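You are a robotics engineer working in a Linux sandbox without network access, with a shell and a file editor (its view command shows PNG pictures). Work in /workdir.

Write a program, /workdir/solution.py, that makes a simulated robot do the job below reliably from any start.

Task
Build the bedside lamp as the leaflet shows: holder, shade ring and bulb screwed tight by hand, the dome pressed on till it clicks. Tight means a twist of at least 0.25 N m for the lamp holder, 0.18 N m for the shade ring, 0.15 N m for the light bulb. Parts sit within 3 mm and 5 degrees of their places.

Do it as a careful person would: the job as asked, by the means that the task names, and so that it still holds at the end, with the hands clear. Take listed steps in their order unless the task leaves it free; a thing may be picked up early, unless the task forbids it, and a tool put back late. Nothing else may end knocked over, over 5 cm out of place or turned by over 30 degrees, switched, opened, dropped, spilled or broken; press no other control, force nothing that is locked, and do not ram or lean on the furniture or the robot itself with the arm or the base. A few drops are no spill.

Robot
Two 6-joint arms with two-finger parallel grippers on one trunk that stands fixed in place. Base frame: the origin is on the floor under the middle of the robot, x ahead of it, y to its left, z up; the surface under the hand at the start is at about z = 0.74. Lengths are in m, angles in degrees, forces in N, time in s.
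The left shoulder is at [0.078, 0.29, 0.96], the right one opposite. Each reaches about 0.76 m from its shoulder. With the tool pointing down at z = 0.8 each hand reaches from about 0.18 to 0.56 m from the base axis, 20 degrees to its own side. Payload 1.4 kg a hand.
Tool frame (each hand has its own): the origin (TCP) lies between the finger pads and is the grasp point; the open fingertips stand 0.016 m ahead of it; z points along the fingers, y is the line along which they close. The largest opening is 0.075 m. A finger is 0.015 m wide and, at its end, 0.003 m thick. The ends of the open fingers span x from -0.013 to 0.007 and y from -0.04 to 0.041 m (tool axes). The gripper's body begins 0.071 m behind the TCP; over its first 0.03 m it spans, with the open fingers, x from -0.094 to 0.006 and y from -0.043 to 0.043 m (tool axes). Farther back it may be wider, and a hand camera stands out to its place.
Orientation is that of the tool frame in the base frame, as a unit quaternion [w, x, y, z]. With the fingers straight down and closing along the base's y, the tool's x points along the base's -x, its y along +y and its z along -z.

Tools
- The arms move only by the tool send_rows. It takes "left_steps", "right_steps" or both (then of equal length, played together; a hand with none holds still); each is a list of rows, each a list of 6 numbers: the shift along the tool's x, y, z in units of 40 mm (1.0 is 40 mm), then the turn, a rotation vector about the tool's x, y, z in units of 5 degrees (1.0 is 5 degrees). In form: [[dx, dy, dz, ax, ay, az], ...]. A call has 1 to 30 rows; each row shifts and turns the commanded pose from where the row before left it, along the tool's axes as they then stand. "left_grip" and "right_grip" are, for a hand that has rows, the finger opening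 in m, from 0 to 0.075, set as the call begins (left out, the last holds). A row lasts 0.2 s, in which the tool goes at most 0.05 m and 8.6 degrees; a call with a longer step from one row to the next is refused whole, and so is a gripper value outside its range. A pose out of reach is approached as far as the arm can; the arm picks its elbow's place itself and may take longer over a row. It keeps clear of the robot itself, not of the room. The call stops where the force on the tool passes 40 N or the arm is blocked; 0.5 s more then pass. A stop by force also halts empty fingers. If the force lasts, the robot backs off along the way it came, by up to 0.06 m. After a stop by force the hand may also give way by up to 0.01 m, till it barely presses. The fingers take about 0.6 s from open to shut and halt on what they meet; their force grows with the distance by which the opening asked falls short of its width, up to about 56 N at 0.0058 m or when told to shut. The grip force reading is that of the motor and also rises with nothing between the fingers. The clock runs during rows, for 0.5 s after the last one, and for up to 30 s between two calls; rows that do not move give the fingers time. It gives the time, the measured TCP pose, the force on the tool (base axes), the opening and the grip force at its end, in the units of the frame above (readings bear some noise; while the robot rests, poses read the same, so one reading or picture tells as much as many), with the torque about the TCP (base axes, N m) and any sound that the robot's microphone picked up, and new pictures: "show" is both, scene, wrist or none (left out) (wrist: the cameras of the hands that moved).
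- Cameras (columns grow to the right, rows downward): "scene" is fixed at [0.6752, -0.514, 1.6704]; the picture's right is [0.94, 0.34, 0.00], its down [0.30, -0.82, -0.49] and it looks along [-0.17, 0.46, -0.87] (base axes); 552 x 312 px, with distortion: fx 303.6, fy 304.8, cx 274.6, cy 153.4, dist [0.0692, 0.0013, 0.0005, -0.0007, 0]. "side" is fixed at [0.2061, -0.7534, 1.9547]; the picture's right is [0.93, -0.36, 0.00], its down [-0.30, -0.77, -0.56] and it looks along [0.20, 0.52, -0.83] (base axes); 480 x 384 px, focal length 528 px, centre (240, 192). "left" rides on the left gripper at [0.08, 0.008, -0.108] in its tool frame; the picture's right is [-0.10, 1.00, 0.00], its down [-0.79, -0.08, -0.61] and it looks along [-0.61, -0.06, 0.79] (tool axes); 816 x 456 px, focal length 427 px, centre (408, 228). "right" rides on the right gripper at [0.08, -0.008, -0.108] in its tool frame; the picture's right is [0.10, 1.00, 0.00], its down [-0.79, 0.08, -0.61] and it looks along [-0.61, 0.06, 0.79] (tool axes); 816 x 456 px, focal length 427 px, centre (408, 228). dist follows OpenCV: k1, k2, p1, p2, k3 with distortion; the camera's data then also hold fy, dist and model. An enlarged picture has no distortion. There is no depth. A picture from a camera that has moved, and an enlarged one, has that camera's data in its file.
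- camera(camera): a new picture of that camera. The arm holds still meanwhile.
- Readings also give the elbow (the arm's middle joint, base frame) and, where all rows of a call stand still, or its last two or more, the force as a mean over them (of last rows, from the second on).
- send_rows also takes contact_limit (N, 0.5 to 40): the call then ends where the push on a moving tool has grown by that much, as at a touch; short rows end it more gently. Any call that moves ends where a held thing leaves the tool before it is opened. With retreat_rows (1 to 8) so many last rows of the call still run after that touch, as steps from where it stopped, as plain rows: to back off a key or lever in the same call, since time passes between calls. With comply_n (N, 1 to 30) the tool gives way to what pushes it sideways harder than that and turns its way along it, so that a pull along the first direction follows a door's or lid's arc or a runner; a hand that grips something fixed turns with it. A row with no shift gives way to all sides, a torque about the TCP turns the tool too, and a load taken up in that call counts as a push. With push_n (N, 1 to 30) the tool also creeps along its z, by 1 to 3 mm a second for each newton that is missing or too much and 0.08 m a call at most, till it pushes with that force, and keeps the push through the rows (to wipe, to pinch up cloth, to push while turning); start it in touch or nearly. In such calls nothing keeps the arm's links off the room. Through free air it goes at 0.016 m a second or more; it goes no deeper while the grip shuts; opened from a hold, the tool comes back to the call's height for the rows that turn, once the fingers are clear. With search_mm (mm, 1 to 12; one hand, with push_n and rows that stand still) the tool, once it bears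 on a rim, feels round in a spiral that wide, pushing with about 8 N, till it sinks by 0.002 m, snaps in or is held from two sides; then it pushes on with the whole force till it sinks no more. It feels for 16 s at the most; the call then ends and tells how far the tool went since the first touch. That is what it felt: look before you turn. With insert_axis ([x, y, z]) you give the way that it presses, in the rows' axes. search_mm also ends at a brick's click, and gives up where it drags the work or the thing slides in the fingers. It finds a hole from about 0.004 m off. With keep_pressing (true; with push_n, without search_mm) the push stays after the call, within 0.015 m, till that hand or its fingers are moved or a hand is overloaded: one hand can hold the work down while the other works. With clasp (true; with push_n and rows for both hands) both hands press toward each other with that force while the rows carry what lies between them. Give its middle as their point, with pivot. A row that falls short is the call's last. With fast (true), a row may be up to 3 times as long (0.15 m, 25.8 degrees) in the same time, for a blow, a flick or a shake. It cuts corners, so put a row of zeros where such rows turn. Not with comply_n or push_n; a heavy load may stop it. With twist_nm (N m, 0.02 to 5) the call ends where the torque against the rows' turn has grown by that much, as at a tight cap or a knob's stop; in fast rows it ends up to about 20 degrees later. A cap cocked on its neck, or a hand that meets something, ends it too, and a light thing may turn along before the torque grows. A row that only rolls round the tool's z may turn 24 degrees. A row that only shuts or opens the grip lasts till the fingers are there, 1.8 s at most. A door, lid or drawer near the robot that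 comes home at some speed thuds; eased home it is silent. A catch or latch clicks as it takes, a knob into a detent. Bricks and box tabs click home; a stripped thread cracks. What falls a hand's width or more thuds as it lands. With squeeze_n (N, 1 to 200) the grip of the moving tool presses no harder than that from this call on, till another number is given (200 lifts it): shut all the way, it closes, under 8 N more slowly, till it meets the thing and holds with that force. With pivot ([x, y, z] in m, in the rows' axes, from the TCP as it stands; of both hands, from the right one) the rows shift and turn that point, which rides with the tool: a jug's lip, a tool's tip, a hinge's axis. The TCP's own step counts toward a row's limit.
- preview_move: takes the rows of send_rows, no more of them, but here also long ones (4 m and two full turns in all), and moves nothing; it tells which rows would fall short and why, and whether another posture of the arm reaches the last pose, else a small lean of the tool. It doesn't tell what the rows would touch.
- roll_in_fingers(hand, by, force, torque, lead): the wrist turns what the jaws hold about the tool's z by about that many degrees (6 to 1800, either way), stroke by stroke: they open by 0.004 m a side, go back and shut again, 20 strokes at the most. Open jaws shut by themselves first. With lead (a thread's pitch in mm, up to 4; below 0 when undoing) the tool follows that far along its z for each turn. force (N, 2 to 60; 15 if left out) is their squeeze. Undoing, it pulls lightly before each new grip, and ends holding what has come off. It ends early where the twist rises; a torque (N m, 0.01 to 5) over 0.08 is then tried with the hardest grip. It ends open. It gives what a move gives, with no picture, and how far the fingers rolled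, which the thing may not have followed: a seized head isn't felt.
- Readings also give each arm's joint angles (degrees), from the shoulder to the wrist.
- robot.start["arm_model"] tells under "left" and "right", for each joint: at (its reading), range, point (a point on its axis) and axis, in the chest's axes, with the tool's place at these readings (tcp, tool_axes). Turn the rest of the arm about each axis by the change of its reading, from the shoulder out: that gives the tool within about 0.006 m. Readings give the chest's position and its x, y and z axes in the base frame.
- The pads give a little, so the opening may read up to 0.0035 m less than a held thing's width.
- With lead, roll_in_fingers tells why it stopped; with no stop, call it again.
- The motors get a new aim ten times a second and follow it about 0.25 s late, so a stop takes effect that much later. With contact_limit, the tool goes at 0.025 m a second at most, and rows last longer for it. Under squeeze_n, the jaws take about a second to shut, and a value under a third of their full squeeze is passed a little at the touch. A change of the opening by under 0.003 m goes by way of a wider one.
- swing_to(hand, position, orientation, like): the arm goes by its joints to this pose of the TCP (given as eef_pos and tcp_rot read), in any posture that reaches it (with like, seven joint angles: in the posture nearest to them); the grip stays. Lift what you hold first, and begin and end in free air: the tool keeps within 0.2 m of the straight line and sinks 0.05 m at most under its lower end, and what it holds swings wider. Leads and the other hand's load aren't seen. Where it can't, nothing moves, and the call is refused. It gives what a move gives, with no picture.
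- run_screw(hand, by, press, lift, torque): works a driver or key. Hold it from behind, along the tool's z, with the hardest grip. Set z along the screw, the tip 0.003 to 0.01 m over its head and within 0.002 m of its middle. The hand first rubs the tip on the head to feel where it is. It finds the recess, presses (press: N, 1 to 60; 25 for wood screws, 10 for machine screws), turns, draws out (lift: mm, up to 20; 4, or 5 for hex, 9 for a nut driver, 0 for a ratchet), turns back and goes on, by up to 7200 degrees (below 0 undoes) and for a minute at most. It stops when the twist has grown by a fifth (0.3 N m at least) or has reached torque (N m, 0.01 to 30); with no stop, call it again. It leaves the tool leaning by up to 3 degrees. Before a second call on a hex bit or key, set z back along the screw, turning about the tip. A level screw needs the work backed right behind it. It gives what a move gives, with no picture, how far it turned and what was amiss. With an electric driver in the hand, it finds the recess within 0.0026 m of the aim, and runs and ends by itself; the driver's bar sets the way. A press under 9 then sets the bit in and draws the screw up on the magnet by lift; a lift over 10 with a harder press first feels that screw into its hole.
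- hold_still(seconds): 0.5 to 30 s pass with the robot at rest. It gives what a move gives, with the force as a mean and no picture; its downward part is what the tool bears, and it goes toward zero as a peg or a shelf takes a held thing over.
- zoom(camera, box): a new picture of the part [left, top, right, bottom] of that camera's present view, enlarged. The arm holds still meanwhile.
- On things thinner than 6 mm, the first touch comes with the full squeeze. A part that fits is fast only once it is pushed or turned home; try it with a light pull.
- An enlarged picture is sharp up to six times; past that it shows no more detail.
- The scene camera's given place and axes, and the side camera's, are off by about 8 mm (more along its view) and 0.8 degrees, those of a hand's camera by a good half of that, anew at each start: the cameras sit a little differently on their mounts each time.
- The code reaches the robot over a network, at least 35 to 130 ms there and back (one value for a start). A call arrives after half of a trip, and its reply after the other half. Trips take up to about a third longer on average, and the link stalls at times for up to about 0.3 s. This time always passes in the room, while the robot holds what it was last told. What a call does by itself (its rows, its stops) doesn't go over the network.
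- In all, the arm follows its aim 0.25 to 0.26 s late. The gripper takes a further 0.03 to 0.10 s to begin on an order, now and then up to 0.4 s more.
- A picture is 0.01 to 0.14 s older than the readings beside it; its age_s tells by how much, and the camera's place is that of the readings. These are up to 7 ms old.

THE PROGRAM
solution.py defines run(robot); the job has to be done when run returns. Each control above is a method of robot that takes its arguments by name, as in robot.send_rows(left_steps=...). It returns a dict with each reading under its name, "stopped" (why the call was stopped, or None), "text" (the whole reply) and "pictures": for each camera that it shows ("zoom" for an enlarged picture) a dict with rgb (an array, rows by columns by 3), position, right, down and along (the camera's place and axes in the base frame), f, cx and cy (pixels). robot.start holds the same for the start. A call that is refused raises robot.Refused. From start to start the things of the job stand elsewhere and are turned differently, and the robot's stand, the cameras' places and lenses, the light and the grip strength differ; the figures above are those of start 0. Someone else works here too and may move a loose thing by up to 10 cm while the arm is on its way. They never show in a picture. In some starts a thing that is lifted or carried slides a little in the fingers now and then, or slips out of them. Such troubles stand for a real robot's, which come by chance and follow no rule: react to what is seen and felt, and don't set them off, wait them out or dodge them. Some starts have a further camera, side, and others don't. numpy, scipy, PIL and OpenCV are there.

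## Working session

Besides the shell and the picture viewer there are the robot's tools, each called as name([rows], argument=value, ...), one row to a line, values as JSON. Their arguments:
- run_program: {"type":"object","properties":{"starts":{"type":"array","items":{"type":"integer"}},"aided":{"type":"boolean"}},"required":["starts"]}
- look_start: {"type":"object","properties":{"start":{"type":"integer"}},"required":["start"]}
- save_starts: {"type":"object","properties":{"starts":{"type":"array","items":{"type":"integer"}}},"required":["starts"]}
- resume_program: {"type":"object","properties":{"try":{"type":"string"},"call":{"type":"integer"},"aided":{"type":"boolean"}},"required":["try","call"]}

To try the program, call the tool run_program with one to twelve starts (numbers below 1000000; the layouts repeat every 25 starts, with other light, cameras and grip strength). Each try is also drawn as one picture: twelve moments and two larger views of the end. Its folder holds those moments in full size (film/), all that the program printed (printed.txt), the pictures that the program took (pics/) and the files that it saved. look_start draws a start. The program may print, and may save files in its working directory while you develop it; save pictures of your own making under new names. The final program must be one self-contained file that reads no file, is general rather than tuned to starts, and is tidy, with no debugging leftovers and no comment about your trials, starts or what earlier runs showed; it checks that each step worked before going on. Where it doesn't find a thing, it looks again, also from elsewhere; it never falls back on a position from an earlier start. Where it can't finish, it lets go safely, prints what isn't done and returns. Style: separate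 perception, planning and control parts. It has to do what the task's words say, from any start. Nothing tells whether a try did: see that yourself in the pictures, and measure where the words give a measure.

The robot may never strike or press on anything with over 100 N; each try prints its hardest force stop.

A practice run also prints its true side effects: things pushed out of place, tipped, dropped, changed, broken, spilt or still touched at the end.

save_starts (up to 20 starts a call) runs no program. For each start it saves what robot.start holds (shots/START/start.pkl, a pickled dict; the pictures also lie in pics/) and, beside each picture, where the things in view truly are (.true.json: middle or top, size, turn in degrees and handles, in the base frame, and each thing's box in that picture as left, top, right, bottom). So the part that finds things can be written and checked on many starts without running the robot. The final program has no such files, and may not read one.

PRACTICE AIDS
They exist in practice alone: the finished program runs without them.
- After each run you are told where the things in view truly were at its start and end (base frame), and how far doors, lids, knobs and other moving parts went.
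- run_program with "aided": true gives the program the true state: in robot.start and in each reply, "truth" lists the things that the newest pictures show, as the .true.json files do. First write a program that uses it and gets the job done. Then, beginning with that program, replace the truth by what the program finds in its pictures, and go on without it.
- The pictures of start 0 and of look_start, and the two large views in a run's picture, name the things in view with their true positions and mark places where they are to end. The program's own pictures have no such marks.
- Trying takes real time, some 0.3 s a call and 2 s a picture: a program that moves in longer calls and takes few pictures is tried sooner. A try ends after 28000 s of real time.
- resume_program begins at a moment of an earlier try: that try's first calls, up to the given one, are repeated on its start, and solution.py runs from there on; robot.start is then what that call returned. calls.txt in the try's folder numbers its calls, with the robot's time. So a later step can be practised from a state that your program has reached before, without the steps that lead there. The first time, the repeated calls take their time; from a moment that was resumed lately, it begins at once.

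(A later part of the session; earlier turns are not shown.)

```bash
cd /workdir; tail -n +331 src/e_job.py; cat dev/harness.py dev/exp.py
```

```text
    def let_go(self, hand):
        self.release(hand)
        hand.back_off()

    def put_down(self, hand, avoid=()):
        """Sets the held part on a free spot of the table: upright if that can be done, or else lying so that it can be taken from its top."""
        grasp, space, name = Grasp.of(hand.held, hand.grasp.width), self.working_space(hand), hand.held.name
        places = grid(np.arange(0.27, 0.6, 0.03), np.arange(-0.45, 0.46, 0.03), [0.0])
        places = places[gaps_at(places, max(SHAPES[name].radius, SHAPES[name].height / 2), [*self.things(), *avoid]) > 0.04]
        for place in sorted(places, key=lambda place: abs(length((place - hand.rig.base)[:2]) - 0.37) + 0.3 * length((place - hand.pose[0])[:2]))[:20]:
            options = []
            for model in [on_table(name)] + lying_poses(name):
                stops = [model.shifted(place + UP * 0.04), model.shifted(place)]
                now = space.choose(grasp, stops)
                again = now and ([np.inf] if model.axis[2] > 0.9 else space.choose(grasps_for(name, [58])[0], stops))
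                options += [(now[0] + again[0], stops[1], *now[1:])] if again else []
            if options:
                _, thing, spin, joints = max(options, key=lambda option: option[0])
                self.goto(hand, joints[0], rest=3)
                for height in (8 * MM, 0):
                    hand.slide(*grasp.poses(thing.shifted(UP * height), spin), pace=4 * MM)
                self.let_go(hand)
                self.loose.append(thing)
                return
        raise Trouble("there is no room to put the %s down" % name)

    # ---- Sliding the foot to where both arms reach it ----

    def bring_near(self, last_chance):
        """Drags the foot as near as the things allow. At the last chance to do so, things that hem it in are moved aside."""
        for _ in range(7):
            foot = self.lamp[0]
            plan = self.plan_drag(dragging_way(foot, self.loose, self.bases))
            if plan:
                self.drag(*plan)
                continue
            if not last_chance or length((self.bases - foot.position)[:, :2]).min() < 0.52:
                return
            ways = {thing: dragging_way(foot, [other for other in self.loose if other is not thing], self.bases) for thing in self.loose}
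            hindrances = sorted((thing for thing in ways if len(ways[thing])), key=lambda thing: awkwardness(ways[thing], self.bases)[-1])
            if not any(self.move_aside([thing], [Thing("cover", place) for place in ways[thing]]) for thing in hindrances):
                return

    def plan_drag(self, way):
        """The hand, grasp and spin that serve for the longest first stretch of a way, and that stretch."""
        while len(way) > 2:
            stops, best = [self.lamp[0].moved(place) for place in np.vstack([way[:-1:3], way[-1]])], None
            for hand in self.hands:
                space = self.working_space(hand, *self.lamp)
                for grasp in grasps_for("foot", (35, 45, 25, 53, 60, 66)):
                    choice = space.choose(grasp, stops)
                    if choice and (best is None or choice[0] > best[0]):
                        best = choice[0], hand, grasp, choice[1], way
            if best:
                return best[1:]
            way = way[:int(0.7 * len(way))]
        return None

    def drag(self, hand, grasp, spin, way):
        log('DRAG', hand.side, way[0] * 1000, way[-1] * 1000, len(way))  #dev
        self.park(self.partner(hand))
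        self.take(hand, self.reach_for(hand, self.lamp[0], self.lamp[0], grasp, spin), grasp, 45)
        (position, rotation), start = hand.pose, hand.load.at(0.06)
        for place in np.vstack([way[1:], way[-1]]):
            stopped = hand.slide(position + (place - start) * [1, 1, 0], rotation, pace=5 * MM, rest=1)
            self.shift_lamp(hand.load.at(0.06) - self.lamp[0].position)
            log('  dragged', (self.lamp[0].position - place) * 1000, (hand.pose[0] - position)[2] * 1000, hand.load.axis[:2] / DEG, hand.sag / DEG, short(hand), TT(self, 'foot'))  #dev
            if stopped or not hand.grips:
                raise Trouble("the foot did not follow the hand")
        self.let_go(hand)
        self.place_lamp(self.look(hand))
        log('  foot', self.lamp[0].position * 1000, TT(self, 'foot'))  #dev

    # ---- Putting a part on the lamp ----

    def on_lamp(self, name, height):
        return Thing(name, self.lamp[0].at(height))

    def stops(self, step):
        """The part above the lamp, at its mouth, and as far down as it is carried."""
        top, entry = max(thing.at(thing.shape.height)[2] for thing in self.lamp[:step.number]) - TABLE, step.mouth - step.tip
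        return [self.on_lamp(step.name, height) for height in (top + 0.015, entry, max(step.rest, entry - 0.08))]

    def upright_pose(self, hand, point, height):
        """The tool's pose that stands the held part upright, with its own height at a point."""
        rotation = turn_onto(hand.load.axis, UP) @ hand.pose[1]
        return point - rotation @ hand.held.at(height), rotation

    def measure(self, hand, step, mouth, watcher):
        """Lets one hand's camera tell where the lamp's mouth is from the held part."""
        if watcher is hand:
            view = self.look(hand)
            part = self.check_grip(hand, view, step.tip)
        else:
            view = self.look(watcher, (mouth.point - UP * 0.06 + hand.load.middle) / 2)
            part = Fit(view, [hand.load], 2.5 * MM, self.things(), 1 * DEG, step.tip)
        tip = hand.load.at(step.tip)
        shift = part.point + mouth.point - tip - self.lamp[0].at(step.mouth)
        spread = np.sqrt(np.diag(mouth.covariance)) + 0.7 * MM
        lamp = Fit(view, [thing.moved(thing.position + shift) for thing in self.lamp], spread, self.loose + [part.thing], 0.6 * DEG, step.mouth)
        if min(part.support, lamp.support) > 0.45 and lamp.count > 20:
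            mouth.sight(tip, part, lamp)
        log('    view', 'own' if watcher is hand else 'obs', (part.point - lamp.point) * 1000, 'sup', round(part.support, 2), part.count, round(lamp.support, 2), lamp.count, 'tilt', part.thing.axis[:2] / DEG, '=>', (tip - mouth.point) * 1000, '+-', np.sqrt(np.diag(mouth.covariance)) * 1000, 'true', true_offset(self, step))  #dev
        snap(view, [part.thing] + lamp.things, step.name + ('_own' if watcher is hand else '_obs'))  #dev

    def watch(self, watcher, point, elevation, doubt):
        """Moves a hand's camera to where it sees a point from low down. Tells whether there is such a place."""
        post = self.space(watcher).lookout(point, elevation, doubt, self.loose, watcher.joints)
        if post is not None:
            self.goto(watcher, post, alone=True, grip=OPEN, rest=3)
        return post is not None

    def gauge(self, hand, step, mouth, posted=True):
        """Measures with both cameras, moving the watching one if need be, until the mouth's place is sure."""
        watcher = self.partner(hand)
        self.measure(hand, step, mouth, hand)
        for attempt in range(4):
            if (attempt or not posted) and not self.watch(watcher, mouth.point, step.watch, mouth.doubt):
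                log('NO POST')  #dev
                break
            self.measure(hand, step, mouth, watcher)
            if length(mouth.doubt) < 0.45 * MM:
                return
        if length(mouth.doubt) > 1.5 * MM:
            raise Trouble("the lamp is not seen under the %s" % step.name)

    def lead_in(self, hand, step):
        """Carries the held part over the lamp and lets it into its mouth.

        Gives the mouth's place as this arm has it and, for a screwed part, the spins of a first stroke.
        """
        grasp, stops, space = Grasp.of(hand.held, hand.grasp.width), self.stops(step), self.working_space(hand, *self.lamp)
        spins = space.sweep(grasp, stops) if step.twist else None
        choice = space.choose(grasp, stops, spins[:2] if step.twist else None)
        if choice is None:
            raise Trouble("the %s cannot be brought to the lamp" % step.name)
        self.goto(hand, choice[2][0], rest=3)
        log('MATE', step.name, choice[2][1] / DEG)  #dev
        mouth = Estimate(self.lamp[0].at(step.mouth), 3 * MM)
        self.gauge(hand, step, mouth, posted=False)
        for attempt in range(4):
            for _ in range(6):
                offset, line = hand.load.at(step.tip) - mouth.point, hand.fall / hand.fall[2]
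                if length(offset - line * offset[2]) < 1.1 * MM and 0.5 * MM < offset[2] < 9 * MM and hand.load.axis[2] > np.cos(2.2 * DEG):
                    break
                before = hand.pose[0]
                position, rotation = self.upright_pose(hand, mouth.point + line * np.clip(offset[2], 4 * MM, 6 * MM), step.tip)
                if length(position - before) > 6 * MM:
                    hand.slide(position, rotation)
                miss = hand.settle(position, rotation, hand.held.at(step.tip), across=0.8 * MM, upright=2.5 * MM, turned=1.5 * DEG, along=line, tries=6)
                log('  settled', miss, short(hand))  #dev
                mouth.blur(0.15 * MM + 0.02 * length(hand.pose[0] - before))
                self.gauge(hand, step, mouth)
            hand.sink(offset[2] + step.lead_in + 2 * MM)
            log('  sunk', (hand.load.at(step.tip) - mouth.point) * 1000, short(hand))  #dev
            mouth.blur(0.25 * MM)
            self.gauge(hand, step, mouth)
            if mouth.point[2] - hand.load.at(step.tip)[2] > step.lead_in - 0.5 * MM:
                return mouth.point, spins
            hand.sink(-12 * MM)
            mouth.blur(1.5 * MM)
            self.gauge(hand, step, mouth)
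        raise Trouble("the %s did not go on" % step.name)

    def lower(self, hand, step, axis):
        """Lets the held part down along the lamp's axis to where it rests, or as far as the stem leaves the hand room."""
        lowest = max(step.rest + (-1 if step.twist else 1) * MM, step.mouth - deepest(hand.held, 5 * MM))
        goal = axis + UP * (lowest - step.mouth)
        for point in np.linspace(hand.load.position, goal, int(length(goal - hand.load.position) / 0.04) + 2)[1:]:
            if hand.slide(*self.upright_pose(hand, point * UP + goal * [1, 1, 0], 0), pace=4 * MM):
                raise Trouble("the %s sticks" % step.name)
            log('  down', (hand.load.position - point) * 1000, short(hand), TT(self, step.name))  #dev
        log('  drop', (lowest - step.rest) * 1000)  #dev

    def regrasp(self, step):
        """Takes hold of the part on the lamp. Gives the hand and, for a screwed part, the spins that it can go through."""
        part, best = self.lamp[-1], None
        stops = [part, self.on_lamp(step.name, max(step.seat, step.mouth - 0.08))]
        for hand in self.hands:
            space = self.working_space(hand, *self.lamp)
            for grasp in grasps_for(step.name, step.pitches):
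                spins = space.sweep(grasp, stops) if step.twist else []
                choice = space.choose(grasp, stops, spins[:2] if step.twist else None)
                if choice and (len(spins) > 4 or not step.twist) and (best is None or choice[0] + 0.3 * len(spins) > best[0]):
                    best = choice[0] + 0.3 * len(spins), hand, grasp, choice[1], spins
        if best is None:
            raise Trouble("no hand can take hold of the %s on the lamp" % step.name)
        _, hand, grasp, spin, spins = best
        self.park(self.partner(hand))
        self.lamp[-1] = self.reach_for(hand, part, part, grasp, spin)
        self.take(hand, self.lamp[-1], grasp, step.squeeze)
        return hand, spins

    def stroke(self, hand, step, spins, goal, push=0.0):
        """Turns the held part clockwise through the spins, or till the twist has passed a goal twice running.

        Gives the spin reached and the twist that lasted.
        """
        grasp, twists = Grasp.of(hand.held, hand.grasp.width), [0.0, 0.0]
        spin = spins[0] + wrap(bearing(np.cross(hand.pose[1][:, 1], UP)) - spins[0])
        while spin > spins[-1] + DEG and min(twists[-2:]) < goal:
            angle = min(spin - spins[-1], np.clip((goal - twists[-1]) * 50, 3, 8) * DEG if push or twists[-1] > 0.6 * goal else 16 * DEG)
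            hand.wind(grasp, self.lamp[-1].shifted(-UP * 1.5 * MM), spin, spin - angle, step.lead, push)
            self.lamp[-1] = self.lamp[-1].shifted(-UP * step.lead * angle / (2 * np.pi))
            spin -= angle
            twists.append(hand.torque[2] - RUNNING_TWIST)
            if push or twists[-1] > 0.06: log('    tw %.0f %.2f' % (spin / DEG, twists[-1]), (hand.load.position - self.lamp[-1].position) * 1000, hand.sag / DEG, short(hand), TT(self, 'foot', step.name)); kd(hand)  #dev
        log('  stroke %.0f z %.1f' % ((spins[0] - spin) / DEG, (self.lamp[-1].position[2] - TABLE) * 1000), *['%.0f' % (t * 100) for t in twists[2:]], (hand.load.position - self.lamp[-1].position) * 1000, 't', hand.reply['clock'], TT(self, step.name))  #dev
        return spin, max(np.minimum(twists[1:], twists[:-1]))

    def screw(self, step, seated):
        """Screws the part on the lamp down, stroke by stroke, and pulls it tight with a fresh grip, pressing the foot on the table."""
        hand, spins = self.regrasp(step)
        grasp, turned = hand.grasp, 0.0
        while turned < 2 * np.pi * ((step.rest - step.seat) / step.lead + 3):
            goal = step.twist + TIGHT_MARGIN if seated else 0.1
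            spin, twist = self.stroke(hand, step, spins[:12] if seated else spins, goal, 8.0 if seated else 0.0)
            if twist > step.twist + (0.05 if seated else TIGHT_MARGIN):
                return hand
            turned += 2 * np.pi if seated and twist > 0.1 else spins[0] - spin
            if twist > 0.1 and not seated:
                spins = spins[max(len(spins) // 2 - 5, 0):]
            seated = twist > 0.1
            self.release(hand)
            hand.wind(grasp, self.lamp[-1], spin, spins[0], rest=3)
            self.lamp[-1] = self.close_in(hand, self.lamp[-1], self.lamp[-1], grasp, spins[0])
            self.take(hand, self.lamp[-1], grasp, step.squeeze)
        raise Trouble("the %s does not come tight" % step.name)

    def press(self, hand, step):
        """Presses the held part straight down, harder and harder, till it clicks."""
        hand.clicked = False
        for _ in range(9):
            if hand.bear_down(4) or hand.clicked:
                break
            log('  press', hand.load.position * 1000, hand.load.axis[:2] / DEG, hand.sag / DEG, short(hand), TT(self, 'foot', 'shade', step.name)); kd(hand)  #dev
        log('  pressed', hand.clicked, hand.load.position * 1000, short(hand), TT(self, 'foot', 'shade', step.name))  #dev

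    def check_seat(self, hand, step):
        """Looks whether the part sits at its place; if the first look leaves a doubt, the other hand looks from low down."""
        self.lamp[-1] = self.on_lamp(step.name, step.seat)
        view, watcher = self.look(hand), self.partner(hand)
        self.place_lamp(view)
        height = self.height_in(view, step)
        if height is None or abs(height - step.seat) > 0.7 * SEATED:
            if self.watch(watcher, self.lamp[-1].middle, step.watch, np.ones(3)):
                height = self.height_in(self.look(watcher, self.lamp[-1].middle), step) or height
        log('SEAT', step.name, height and (height - step.seat) * 1000, 't', hand.reply['clock'], TT(self, 'foot', step.name))  #dev
        if height is None or abs(height - step.seat) > SEATED:
            raise Trouble("the %s is not seen at its place" % step.name)

    # ---- The steps ----

    def perform(self, step):
        if not self.lamp:
            raise Trouble("the foot is not to be found")
        if len(self.lamp) == step.number:
            if step.number <= 3 and not self.carrier:
                self.bring_near(last_chance=step.number == 3)
            hand = self.carrier or self.pick(step)
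            axis, spins = self.lead_in(hand, step)
            self.lamp.append(Thing(step.name, axis + UP * (step.rest - step.mouth)))
        elif step.twist:
            hand = None
        elif step.rest == step.seat and abs(self.lamp[-1].position[2] - TABLE - step.seat) < SEATED:
            self.lamp[-1] = self.on_lamp(step.name, step.seat)
            return
        else:
            hand = self.regrasp(step)[0]
            axis = self.lamp[-1].position * [1, 1, 0] + UP * (TABLE + step.mouth)
        if hand:
            self.lower(hand, step, axis)
        if step.twist:
            seated = False
            if hand:
                self.park(self.partner(hand))
                seated = self.stroke(hand, step, spins, 0.1)[1] > 0.1
                self.let_go(hand)
            hand = self.screw(step, seated)
        elif step.rest > step.seat:
            self.press(hand, step)
        self.let_go(hand)
        self.check_seat(hand, step)

    def free_hands(self, step, keep):
        """Gets the hands clear of everything. A part that is not yet on the lamp is kept in hand, or else put down."""
        for hand in self.hands:
            hand.grip(0 if hand.held is not None else hand.opening, step.squeeze)
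            if hand.grips and hand.held.name != "foot" and len(self.lamp) == step.number:
                hand.slide(hand.pose[0] + UP * 0.025)
            else:
                if hand.held is not None:
                    self.release(hand)
                if self.space(hand).clearance(hand.joints, hand.opening)[0] < 0.02:
                    hand.back_off()
        for hand in sorted(self.hands, key=lambda hand: hand.held is not None):
            if hand.held is not None and not keep:
                self.put_down(hand)
            self.park(hand)

    def build(self):
        """Goes through the steps. Gives those that are not done."""
        for step in STEPS:
            for attempt in range(5):
                try:
                    if not self.things():
                        self.survey()
                    elif attempt:
                        self.free_hands(step, keep=attempt % 2)
                        self.look_round(step)
                    self.perform(step)
                    break
                except (Trouble, self.robot.Refused) as trouble:
                    print("Step %d (%s): %s." % (step.number, step.name, trouble))
                    on_trouble(self, step, trouble)  #dev
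            else:
                return STEPS[step.number - 1:]
        return []


def run(robot):
    job = Job(robot)
    undone = job.build()
    try:
        job.free_hands((undone or STEPS[-1:])[0], keep=False)
    except (Trouble, robot.Refused) as trouble:
        print("The hands are not clear: %s." % trouble)
    print("Not done: " + ", ".join(step.name for step in undone) + "." if undone else "The lamp is built.")
# dev only
import pickle, time, sys
sys.path.insert(0,'/workdir/dev')
np.set_printoptions(linewidth=200,suppress=True,precision=1)
NAMES={'lamp foot':'foot','foot cover':'cover','brass collar':'collar','wooden sleeve':'sleeve','green bead':'bead','dark spacer':'spacer','lamp holder':'holder','lamp shade':'shade','shade ring':'ring','light bulb':'bulb','opal dome':'dome','bulb stand':'stand'}
def true_things(truth):
    return [Thing(NAMES[t['name']],t['centre'][:2]+[t['foot_top_z'][0]]) for t in truth if t['name'] in NAMES]
def show(view,things,name=None,gamma=0.6,others=()):
    im=(255*(view.rgb/255)**gamma).astype(np.uint8)
    for t in things:
        P,N=view.outline(t,[o for o in list(things)+list(others) if o is not t],spacing=4)
        for u in view.project(P).round().astype(int): im[u[1],u[0]]=(255,0,0)
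    if name: cv2.imwrite(name,im[...,::-1])
    return im
def short(h):
    r=h.reply;side=h.side
    return f"t {r['clock']} F {r[side+'_wrist_force']} M {r[side+'_wrist_torque']} gap {r[side+'_finger_gap']} "+(str(r['stopped'])[:80] if r['stopped'] else '')+' | '.join(l for l in r['text'].split('\n') if not l.startswith(('left_','right_','chest','clock','left joints','right joints','truth','stopped')))[:200]
T0=time.time()
import os
LOGF=open('log.txt','w') if '/runs/' in os.getcwd() else sys.stdout
def log(*a): print(*[round(x,2) if isinstance(x,float) else x for x in a],flush=True,file=LOGF)
SN=[0]
def snap(view,things,tag):
    SN[0]+=1;cv2.imwrite(f'v{SN[0]:03d}_{tag}.jpg',show(view,things)[...,::-1],[cv2.IMWRITE_JPEG_QUALITY,92])
    if KEEP:
        import copy;v=copy.copy(view);v.image=None;dump((v,things),f'v{SN[0]:03d}_{tag}.pkl')
KEEP=True
def true_offset(job,step):
    T=true_things(job.robot.last.get('truth',[]));F=[t for t in T if t.name=='foot'] or [t for t in true_things(job.robot.known.values()) if t.name=='foot']
    A=[t for t in T if t.name==step.name]
    if not F or not A: return None
    m=F[0].at(step.mouth);return min((a.at(step.tip)-m for a in A),key=length)*1000
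def tru(r,*names):
    return '; '.join(f"{NAMES.get(t['name'])} {np.array(t['centre'][:2]+[t['foot_top_z'][0]])*1000} tilt {t['tilt']} yaw {t['yaw']}" for t in r.get('truth',[]) if NAMES.get(t['name']) in names)
class Counting:
    def __init__(s,robot,n=0): s.r=robot;s.n=n;s.start=robot.start;s.Refused=robot.Refused;s.last=robot.start;s.known={t['name']:t for t in robot.start.get('truth',[])};s.spent={}
    def __getattr__(s,k):
        f=getattr(s.r,k)
        def g(*a,**kw):
            s.n+=1;t=time.time();r=f(*a,**kw);s.spent[k]=s.spent.get(k,0)+np.array([1,time.time()-t])
            odd=' | '.join(l for l in r['text'].split('\n') if l and not l.startswith(('left_','right_','chest','clock','left joints','right joints','truth','picture','left camera','right camera')))
            if odd and k=='send_rows': log('  TEXT',r['clock'],odd[:500])
            if r.get('truth'): s.last=r;s.known.update({t['name']:t for t in r['truth']})
            return r
        return g
def dump(obj,name):
    import types
    m=sys.modules.setdefault(Thing.__module__,types.ModuleType('m'));m.__dict__.update({k:v for k,v in globals().items() if isinstance(v,type)})
    class P(pickle.Pickler):
        def persistent_id(s,o): return 'robot' if isinstance(o,Counting) else ('S'+[k for k in SHAPES if SHAPES[k] is o][0]) if isinstance(o,Shape) and o in SHAPES.values() else None
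    P(open(name,'wb')).dump(obj)
def undump(name,robot):
    class U(pickle.Unpickler):
        def persistent_load(s,p): return robot if p=='robot' else SHAPES[p[1:]]
        def find_class(s,m,n): return globals()[n] if n in globals() and not m.startswith(('numpy','scipy')) else super().find_class(m,n)
    return U(open(name,'rb')).load()
def T(job,*names):
    job.robot.camera(camera='scene');return tru(job.robot.last,*names)
def first_look_dev(job):
    tiles=[job.robot.zoom(camera='scene',box=[x,y,x+212,y+120])['pictures']['zoom'] for y in (0,96,192) for x in (0,170,340)]
    pickle.dump((tiles,job.robot.start.get('truth')),open('tiles.pkl','wb'))
    return true_things(job.robot.start['truth'])
KD=[]
def kd(hand):
    KD.append(np.concatenate([hand.joints,hand.aim,hand.force,hand.torque,[hand.side=='left']]));np.save('kd.npy',KD)
VERBOSE=False
def TT(job,*names):
    return T(job,*names) if job.robot.start.get('truth') else ''
def stock_errors(job):
    Ts=true_things(job.robot.known.values()) if 0 else true_things(job.robot.start.get('truth') or [])
    if not Ts: return ' '.join('%s%s'%(t.name,t.position*1000) for t in job.things())
    return ' '.join('%s%s'%(t.name,min((t.position-u.position for u in Ts if u.name==t.name),key=length,default=t.position)*1000) for t in job.things())
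NT=[0]
def on_trouble(job,step,trouble):
    import traceback
    NT[0]+=1;log('TROUBLE',step.name,trouble,'t',job.hands[0].reply['clock'],job.hands[1].reply['clock'],[f.name+':'+str(f.lineno) for f in traceback.extract_tb(trouble.__traceback__)]);dump(job,f'job{NT[0]}.pkl')
    if NT[0]>=MAXT: raise SystemExit('too many troubles')
MAXT=7
real_run=run
def run(robot):
    robot=Counting(robot)
    try: real_run(robot)
    except SystemExit as e: print(e)
    finally: log('real',time.time()-T0,'cpu',time.process_time(),robot.spent)
```

run_program(starts=[0,1,2,3], aided=true)

```text
start 0: the program ran to its end; ended at 1733 s after 1130 calls; force stops 0; side effects: none; picture: runs/040_start0/film.png
truly, at the start (base frame, m): lamp foot middle [0.622, 0.121, 0.811], turned 14.0 degrees; foot cover middle [0.36, 0.1, 0.757], turned 83.0 degrees; brass collar middle [0.552, 0.283, 0.745], turned -154.0 degrees; wooden sleeve middle [0.516, 0.233, 0.76], turned 163.0 degrees; green bead middle [0.494, 0.093, 0.752], turned 42.0 degrees; brass collar middle [0.597, 0.344, 0.745], turned -72.0 degrees; dark spacer middle [0.328, -0.015, 0.745], turned 16.0 degrees; lamp shade middle [0.644, -0.146, 0.76], turned -93.0 degrees; lamp holder middle [0.339, -0.125, 0.762], turned -37.0 degrees; shade ring middle [0.494, -0.125, 0.748], turned -123.0 degrees; light bulb middle [0.451, -0.297, 0.778], turned 32.0 degrees; opal dome middle [0.621, -0.361, 0.778], turned 13.0 degrees; bulb stand middle [0.345, -0.22, 0.751], turned -90.0 degrees
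truly, at the end (base frame, m): lamp foot middle [0.419, -0.043, 0.811], turned 13.0 degrees; foot cover middle [0.419, -0.043, 0.759], turned 63.0 degrees; brass collar middle [0.419, -0.042, 0.856], turned 159.0 degrees; wooden sleeve middle [0.419, -0.042, 0.807], turned 123.0 degrees; green bead middle [0.419, -0.042, 0.839], turned 21.0 degrees; brass collar middle [0.419, -0.042, 0.781], turned -123.0 degrees; dark spacer middle [0.419, -0.042, 0.867], turned 5.0 degrees; lamp shade middle [0.419, -0.042, 0.908], turned -129.0 degrees; lamp holder middle [0.419, -0.043, 0.894], turned 29.0 degrees; shade ring middle [0.419, -0.043, 0.899], turned -136.0 degrees; light bulb middle [0.419, -0.043, 0.931], turned 121.0 degrees; opal dome middle [0.419, -0.042, 0.959], turned 54.0 degrees; bulb stand middle [0.345, -0.22, 0.751], turned -90.0 degrees
The lamp is built.

start 1: the program ran to its end; ended at 2283 s after 1394 calls; force stops 0; side effects: none; picture: runs/040_start1/film.png
truly, at the start (base frame, m): lamp foot middle [0.592, -0.075, 0.811], turned 105.0 degrees; foot cover middle [0.331, 0.02, 0.757], turned 34.0 degrees; brass collar middle [0.564, 0.245, 0.745], turned -131.0 degrees; wooden sleeve middle [0.368, 0.251, 0.76], turned 137.0 degrees; green bead middle [0.467, -0.102, 0.752], turned -67.0 degrees; brass collar middle [0.489, 0.049, 0.745], turned -70.0 degrees; dark spacer middle [0.447, 0.357, 0.745], turned -163.0 degrees; lamp shade middle [0.533, -0.24, 0.76], turned -82.0 degrees; lamp holder middle [0.351, -0.124, 0.762], turned 100.0 degrees; shade ring middle [0.402, -0.244, 0.748], turned -20.0 degrees; light bulb middle [0.299, -0.39, 0.778], turned 53.0 degrees; opal dome middle [0.445, -0.46, 0.778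], turned -145.0 degrees; bulb stand middle [0.295, -0.27, 0.751], turned -90.0 degrees
truly, at the end (base frame, m): lamp foot middle [0.374, 0.113, 0.811], turned 134.0 degrees; foot cover middle [0.374, 0.114, 0.759], turned 33.0 degrees; brass collar middle [0.374, 0.113, 0.856], turned -157.0 degrees; wooden sleeve middle [0.374, 0.113, 0.807], turned 64.0 degrees; green bead middle [0.374, 0.113, 0.839], turned -55.0 degrees; brass collar middle [0.374, 0.114, 0.781], turned -55.0 degrees; dark spacer middle [0.373, 0.113, 0.867], turned 156.0 degrees; lamp shade middle [0.374, 0.113, 0.908], turned -20.0 degrees; lamp holder middle [0.374, 0.113, 0.894], turned 162.0 degrees; shade ring middle [0.374, 0.113, 0.899], turned 50.0 degrees; light bulb middle [0.374, 0.113, 0.931], turned -144.0 degrees; opal dome middle [0.374, 0.113, 0.959], turned -69.0 degrees; bulb stand middle [0.295, -0.27, 0.751], turned -90.0 degrees
Step 3 (sleeve): the sleeve is not where it was.
Step 11 (dome): the dome is not seen at its place.
Step 11 (dome): the dome is not seen at its place.
Step 11 (dome): the dome is not seen at its place.
The lamp is built.

start 2: the program ran to its end; ended at 2440 s after 1470 calls; force stops 0; side effects: none; picture: runs/040_start2/film.png
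truly, at the start (base frame, m): lamp foot middle [0.594, -0.022, 0.811], turned 157.0 degrees; foot cover middle [0.331, 0.165, 0.757], turned 114.0 degrees; brass collar middle [0.528, 0.227, 0.745], turned 22.0 degrees; wooden sleeve middle [0.486, 0.173, 0.76], turned -12.0 degrees; green bead middle [0.458, 0.066, 0.752], turned -12.0 degrees; brass collar middle [0.378, 0.377, 0.745], turned 161.0 degrees; dark spacer middle [0.272, -0.02, 0.745], turned 55.0 degrees; lamp shade middle [0.564, -0.201, 0.76], turned 168.0 degrees; lamp holder middle [0.372, -0.111, 0.762], turned -141.0 degrees; shade ring middle [0.271, -0.123, 0.748], turned 176.0 degrees; light bulb middle [0.343, -0.389, 0.778], turned -60.0 degrees; opal dome middle [0.507, -0.436, 0.778], turned 37.0 degrees; bulb stand middle [0.295, -0.27, 0.751], turned -90.0 degrees
truly, at the end (base frame, m): lamp foot middle [0.403, -0.011, 0.811], turned 68.0 degrees; foot cover middle [0.403, -0.012, 0.759], turned 92.0 degrees; brass collar middle [0.404, -0.012, 0.856], turned -15.0 degrees; wooden sleeve middle [0.403, -0.011, 0.807], turned -40.0 degrees; green bead middle [0.403, -0.011, 0.839], turned 44.0 degrees; brass collar middle [0.403, -0.011, 0.781], turned 102.0 degrees; dark spacer middle [0.403, -0.012, 0.867], turned -4.0 degrees; lamp shade middle [0.403, -0.011, 0.908], turned -172.0 degrees; lamp holder middle [0.403, -0.011, 0.894], turned -76.0 degrees; opal dome middle [0.403, -0.011, 0.959], turned 92.0 degrees
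Step 6 (spacer): the spacer is not where it was.
Step 10 (bulb): the bulb is not seen at its place.
Step 11 (dome): the dome is not seen at its place.
Step 11 (dome): the dome is not seen at its place.
Step 11 (dome): the dome is not seen at its place.
Step 11 (dome): the dome is not seen at its place.
Step 11 (dome): the dome is not seen at its place.
too many troubles

start 3: the program ran to its end; ended at 1770 s after 1131 calls; force stops 0; side effects: none; picture: runs/040_start3/film.png
truly, at the start (base frame, m): lamp foot middle [0.528, -0.125, 0.811], turned 144.0 degrees; foot cover middle [0.33, -0.024, 0.757], turned 19.0 degrees; brass collar middle [0.51, 0.252, 0.745], turned 152.0 degrees; wooden sleeve middle [0.325, 0.221, 0.76], turned 167.0 degrees; green bead middle [0.445, 0.136, 0.752], turned 41.0 degrees; brass collar middle [0.338, 0.137, 0.745], turned 44.0 degrees; dark spacer middle [0.494, 0.06, 0.745], turned 16.0 degrees; lamp shade middle [0.543, -0.347, 0.76], turned -44.0 degrees; lamp holder middle [0.373, -0.212, 0.762], turned 107.0 degrees; shade ring middle [0.372, -0.291, 0.748], turned -83.0 degrees; light bulb middle [0.242, -0.205, 0.778], turned -94.0 degrees; opal dome middle [0.331, -0.458, 0.778], turned -65.0 degrees; bulb stand middle [0.295, -0.27, 0.751], turned -90.0 degrees
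truly, at the end (base frame, m): lamp foot middle [0.435, -0.064, 0.811], turned 142.0 degrees; foot cover middle [0.435, -0.065, 0.759], turned 33.0 degrees; brass collar middle [0.435, -0.064, 0.856], turned 112.0 degrees; wooden sleeve middle [0.434, -0.065, 0.807], turned 136.0 degrees; green bead middle [0.434, -0.064, 0.839], turned 18.0 degrees; brass collar middle [0.435, -0.065, 0.781], turned 33.0 degrees; dark spacer middle [0.435, -0.064, 0.867], turned -3.0 degrees; lamp shade middle [0.434, -0.064, 0.908], turned 46.0 degrees; lamp holder middle [0.435, -0.064, 0.894], turned 172.0 degrees; shade ring middle [0.435, -0.064, 0.899], turned 1.0 degrees; light bulb middle [0.435, -0.064, 0.931], turned -21.0 degrees; opal dome middle [0.434, -0.064, 0.959], turned 22.0 degrees; bulb stand middle [0.295, -0.27, 0.751], turned -90.0 degrees
Step 10 (bulb): the bulb is not where it was.
The lamp is built.
```

```bash
cd /workdir; for s in 0 1 2 3; do echo == $s; grep -E "^(scene|DRAG|SEAT|TROUBLE|real|RECOUNT|NO POST)" runs/040_start$s/log.txt | cut -c1-220; done
```

```text
== 0
scene ['spacer', 'dome', 'sleeve', 'bead', 'shade', 'stand', 'collar', 'cover', 'ring', 'collar', 'foot', 'holder'] missing ['bulb']
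DRAG left [633.6 132.4 740. ] [443.6 -27.6 740. ] 16
DRAG right [456.3  -7.7 740. ] [436.3 -37.7 740. ] 3
SEAT cover 0.1 t 285.3 foot [419. -43. 740.] tilt 0 yaw 15.0; cover [419. -43. 742.] tilt 0 yaw 65.0
SEAT collar 0.19 t 354.8 foot [419. -43. 740.] tilt 0 yaw 15.0; collar [552. 283. 740.] tilt 0 yaw -154.0; collar [419. -42. 776.] tilt 0 yaw -121.0
SEAT sleeve 0.01 t 405.6 foot [419. -43. 740.] tilt 0 yaw 15.0; sleeve [419. -42. 787.] tilt 0 yaw 126.0
SEAT bead -0.53 t 457.7 foot [419. -43. 740.] tilt 0 yaw 15.0; bead [419. -42. 827.] tilt 0 yaw 24.0
SEAT collar -0.47 t 503.3 foot [419. -43. 740.] tilt 0 yaw 15.0; collar [419. -42. 851.] tilt 0 yaw 163.0; collar [419. -42. 776.] tilt 0 yaw -121.0
SEAT spacer -0.83 t 565.3 foot [419. -43. 740.] tilt 0 yaw 15.0; spacer [420. -42. 862.] tilt 0 yaw 9.0
SEAT holder -0.67 t 953.9 foot [419. -43. 740.] tilt 0 yaw 14.0; holder [419. -43. 872.] tilt 0 yaw 34.0
SEAT shade 0.11 t 1006.8 foot [419. -43. 740.] tilt 0 yaw 14.0; shade [419. -42. 888.] tilt 0 yaw -95.0
SEAT ring -0.23 t 1286.7 foot [419. -43. 740.] tilt 0 yaw 13.0; ring [419. -43. 891.] tilt 0 yaw -135.0
SEAT bulb 1.67 t 1593.1 foot [419. -43. 740.] tilt 0 yaw 13.0; bulb [419. -43. 892.] tilt 0 yaw 121.0
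SEAT dome -2.07 t 1712.0 foot [419. -43. 740.] tilt 0 yaw 13.0; dome [419. -42. 921.] tilt 0 yaw 54.0
real 2008.16 cpu 139.16 {'send_rows': array([ 830. , 1634.1]), 'zoom': array([57. , 46.1]), 'camera': array([243., 161.])}
== 1
scene ['dome', 'bulb', 'stand', 'cover', 'spacer', 'shade', 'foot', 'sleeve', 'ring', 'holder', 'collar'] missing ['bead', 'collar']
DRAG left [588.5 -76.5 740. ] [388.5 153.5 740. ] 27
SEAT cover -0.28 t 275.1 foot [395. 151. 740.] tilt 0 yaw 138.0; cover [395. 151. 742.] tilt 0 yaw 37.0
DRAG right [392.3 150.2 740. ] [372.3 110.2 740. ] 4
SEAT collar 0.9 t 391.3 foot [374. 112. 740.] tilt 0 yaw 135.0; collar [564. 245. 740.] tilt 0 yaw -131.0; collar [375. 113. 776.] tilt 0 yaw -53.0
TROUBLE sleeve the sleeve is not where it was t 407.1 402.8 ['build:2093', 'perform:2042', 'pick:1753', 'lift:1766', 'reach_for:1723', 'refit:1654']
SEAT sleeve 0.76 t 548.0 foot [374. 112. 740.] tilt 0 yaw 135.0; sleeve [374. 112. 787.] tilt 0 yaw 66.0
SEAT bead 0.39 t 602.2 foot [374. 112. 740.] tilt 0 yaw 135.0; bead [374. 112. 827.] tilt 0 yaw -53.0
SEAT collar -0.37 t 656.1 foot [374. 112. 740.] tilt 0 yaw 135.0; collar [374. 112. 851.] tilt 0 yaw -155.0; collar [375. 113. 776.] tilt 0 yaw -53.0
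SEAT spacer -0.78 t 733.9 foot [374. 112. 740.] tilt 0 yaw 135.0; spacer [374. 112. 862.] tilt 0 yaw 159.0
SEAT holder 0.17 t 1113.2 foot [374. 113. 740.] tilt 0 yaw 135.0; holder [374. 113. 872.] tilt 0 yaw 164.0
SEAT shade 0.93 t 1174.0 foot [374. 113. 740.] tilt 0 yaw 135.0; shade [373. 113. 888.] tilt 0 yaw -50.0
SEAT ring -0.15 t 1449.1 foot [374. 113. 740.] tilt 0 yaw 134.0; ring [374. 113. 891.] tilt 0 yaw 50.0
SEAT bulb 1.67 t 1758.6 foot [374. 113. 740.] tilt 0 yaw 134.0; bulb [374. 113. 892.] tilt 0 yaw -144.0
SEAT dome None t 1877.7 foot [374. 113. 740.] tilt 0 yaw 134.0; dome [374. 112. 921.] tilt 0 yaw -69.0
TROUBLE dome the dome is not seen at its place t 1884.0 1877.7 ['build:2093', 'perform:2065', 'check_seat:2032']
SEAT dome None t 2000.9 foot [374. 113. 740.] tilt 0 yaw 134.0; dome [374. 112. 921.] tilt 0 yaw -69.0
TROUBLE dome the dome is not seen at its place t 2007.5 2000.9 ['build:2093', 'perform:2065', 'check_seat:2032']
RECOUNT right [ 1.2 -2.1 -1.  -0.7  2.5 -0.4]
SEAT dome None t 2129.5 foot [374. 113. 740.] tilt 0 yaw 134.0; dome [374. 113. 921.] tilt 0 yaw -69.0
TROUBLE dome the dome is not seen at its place t 2136.2 2129.5 ['build:2093', 'perform:2065', 'check_seat:2032']
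RECOUNT right [ 1.2 -1.  -2.3  0.2  2.7 -0.1]
SEAT dome -2.42 t 2257.8 foot [374. 113. 740.] tilt 0 yaw 134.0; dome [374. 113. 921.] tilt 0 yaw -69.0
RECOUNT right [ 0.8 -1.5 -1.4 -0.2  1.8 -0.2]
real 2447.2 cpu 216.06 {'send_rows': array([ 979., 1938.]), 'zoom': array([98. , 59.7]), 'camera': array([317. , 203.6])}
== 2
scene ['cover', 'foot', 'stand', 'spacer', 'sleeve', 'collar', 'bead', 'collar', 'dome', 'bulb', 'holder', 'ring'] missing ['shade']
DRAG right [594.5 -12.3 740. ] [394.5  -2.3 740. ] 12
SEAT cover 0.1 t 237.8 foot [403. -12. 740.] tilt 0 yaw 70.0; cover [403. -12. 742.] tilt 0 yaw 93.0
SEAT collar -0.25 t 307.1 foot [403. -12. 740.] tilt 0 yaw 70.0; collar [528. 227. 740.] tilt 0 yaw 22.0; collar [403. -11. 776.] tilt 0 yaw 103.0
SEAT sleeve -0.02 t 360.8 foot [403. -12. 740.] tilt 0 yaw 70.0; sleeve [403. -11. 787.] tilt 0 yaw -38.0
SEAT bead -0.51 t 411.9 foot [403. -12. 740.] tilt 0 yaw 70.0; bead [403. -11. 827.] tilt 0 yaw 46.0
SEAT collar 0.04 t 457.0 foot [403. -12. 740.] tilt 0 yaw 70.0; collar [403. -12. 851.] tilt 0 yaw -12.0; collar [403. -11. 776.] tilt 0 yaw 103.0
TROUBLE spacer the spacer is not where it was t 467.0 470.5 ['build:2093', 'perform:2042', 'pick:1753', 'lift:1766', 'reach_for:1723', 'refit:1654']
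SEAT spacer -0.2 t 614.0 foot [403. -12. 740.] tilt 0 yaw 70.0; spacer [403. -12. 862.] tilt 0 yaw -1.0
SEAT holder 0.66 t 974.0 foot [403. -11. 740.] tilt 0 yaw 69.0; holder [403. -11. 872.] tilt 0 yaw -69.0
SEAT shade 0.65 t 1041.2 foot [403. -11. 740.] tilt 0 yaw 69.0; shade [403. -12. 888.] tilt 0 yaw -166.0
SEAT ring -0.01 t 1340.2 foot [403. -11. 740.] tilt 0 yaw 69.0; ring [403. -11. 891.] tilt 0 yaw -84.0
SEAT bulb 2.54 t 1648.1 foot [403. -11. 740.] tilt 0 yaw 68.0; bulb [403. -11. 892.] tilt 0 yaw 75.0
TROUBLE bulb the bulb is not seen at its place t 1648.1 1657.1 ['build:2093', 'perform:2065', 'check_seat:2032']
SEAT bulb 2.5 t 1786.4 foot [403. -11. 740.] tilt 0 yaw 68.0; bulb [403. -11. 892.] tilt 0 yaw 72.0
SEAT dome None t 1910.8 foot [403. -11. 740.] tilt 0 yaw 68.0; dome [403. -11. 921.] tilt 0 yaw 93.0
TROUBLE dome the dome is not seen at its place t 1916.8 1910.8 ['build:2093', 'perform:2065', 'check_seat:2032']
SEAT dome None t 2037.6 foot [403. -11. 740.] tilt 0 yaw 68.0; dome [403. -11. 921.] tilt 0 yaw 93.0
TROUBLE dome the dome is not seen at its place t 2044.6 2037.6 ['build:2093', 'perform:2065', 'check_seat:2032']
SEAT dome None t 2169.6 foot [403. -11. 740.] tilt 0 yaw 68.0; dome [403. -11. 921.] tilt 0 yaw 93.0
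TROUBLE dome the dome is not seen at its place t 2176.6 2169.6 ['build:2093', 'perform:2065', 'check_seat:2032']
SEAT dome None t 2303.6 foot [403. -11. 740.] tilt 0 yaw 68.0; dome [403. -11. 921.] tilt 0 yaw 93.0
TROUBLE dome the dome is not seen at its place t 2310.6 2303.6 ['build:2093', 'perform:2065', 'check_seat:2032']
SEAT dome None t 2432.7 foot [403. -11. 740.] tilt 0 yaw 68.0; dome [403. -11. 921.] tilt 0 yaw 92.0
TROUBLE dome the dome is not seen at its place t 2439.8 2432.7 ['build:2093', 'perform:2065', 'check_seat:2032']
real 2526.74 cpu 232.2 {'send_rows': array([1002. , 1967.5]), 'zoom': array([112.,  64.]), 'camera': array([356. , 231.1])}
== 3
scene ['spacer', 'stand', 'holder', 'bulb', 'collar', 'collar', 'sleeve', 'ring', 'bead', 'foot', 'dome', 'cover'] missing ['shade']
DRAG right [ 538.7 -120.1  740. ] [468.7 -90.1 740. ] 6
SEAT cover 0.22 t 250.0 foot [458. -89. 740.] tilt 0 yaw 135.0; cover [458. -90. 742.] tilt 0 yaw 26.0
DRAG left [469.4 -87.  740. ] [439.4 -67.  740. ] 3
SEAT collar 0.29 t 332.0 foot [434. -64. 740.] tilt 0 yaw 144.0; collar [510. 252. 740.] tilt 0 yaw 152.0; collar [435. -64. 776.] tilt 0 yaw 34.0
SEAT sleeve 0.51 t 398.1 foot [434. -64. 740.] tilt 0 yaw 144.0; sleeve [434. -64. 787.] tilt 0 yaw 137.0
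SEAT bead 0.08 t 450.5 foot [434. -64. 740.] tilt 0 yaw 144.0; bead [434. -64. 827.] tilt 0 yaw 20.0
SEAT collar -0.36 t 501.0 foot [434. -64. 740.] tilt 0 yaw 144.0; collar [435. -64. 851.] tilt 0 yaw 115.0; collar [435. -64. 776.] tilt 0 yaw 34.0
SEAT spacer -0.57 t 547.9 foot [434. -64. 740.] tilt 0 yaw 144.0; spacer [435. -64. 862.] tilt 0 yaw -1.0
SEAT holder -0.03 t 890.0 foot [434. -64. 740.] tilt 0 yaw 143.0; holder [434. -64. 872.] tilt 0 yaw 177.0
SEAT shade 0.07 t 941.5 foot [434. -64. 740.] tilt 0 yaw 143.0; shade [434. -63. 888.] tilt 0 yaw -2.0
SEAT ring -0.53 t 1233.7 foot [434. -64. 740.] tilt 0 yaw 143.0; ring [434. -64. 891.] tilt 0 yaw 2.0
TROUBLE bulb the bulb is not where it was t 1006.6 1242.5 ['build:2093', 'perform:2042', 'pick:1753', 'lift:1766', 'reach_for:1723', 'refit:1654']
SEAT bulb 1.27 t 1645.7 foot [434. -64. 740.] tilt 0 yaw 142.0; bulb [434. -64. 892.] tilt 0 yaw -21.0
SEAT dome -2.07 t 1747.9 foot [435. -64. 740.] tilt 0 yaw 142.0; dome [434. -64. 921.] tilt 0 yaw 22.0
RECOUNT right [ 0.5 -1.3 -1.2  0.2  2.8 -0.4]
real 2024.72 cpu 160.11 {'send_rows': array([ 840. , 1645.6]), 'zoom': array([59. , 42.2]), 'camera': array([232. , 146.2])}
```

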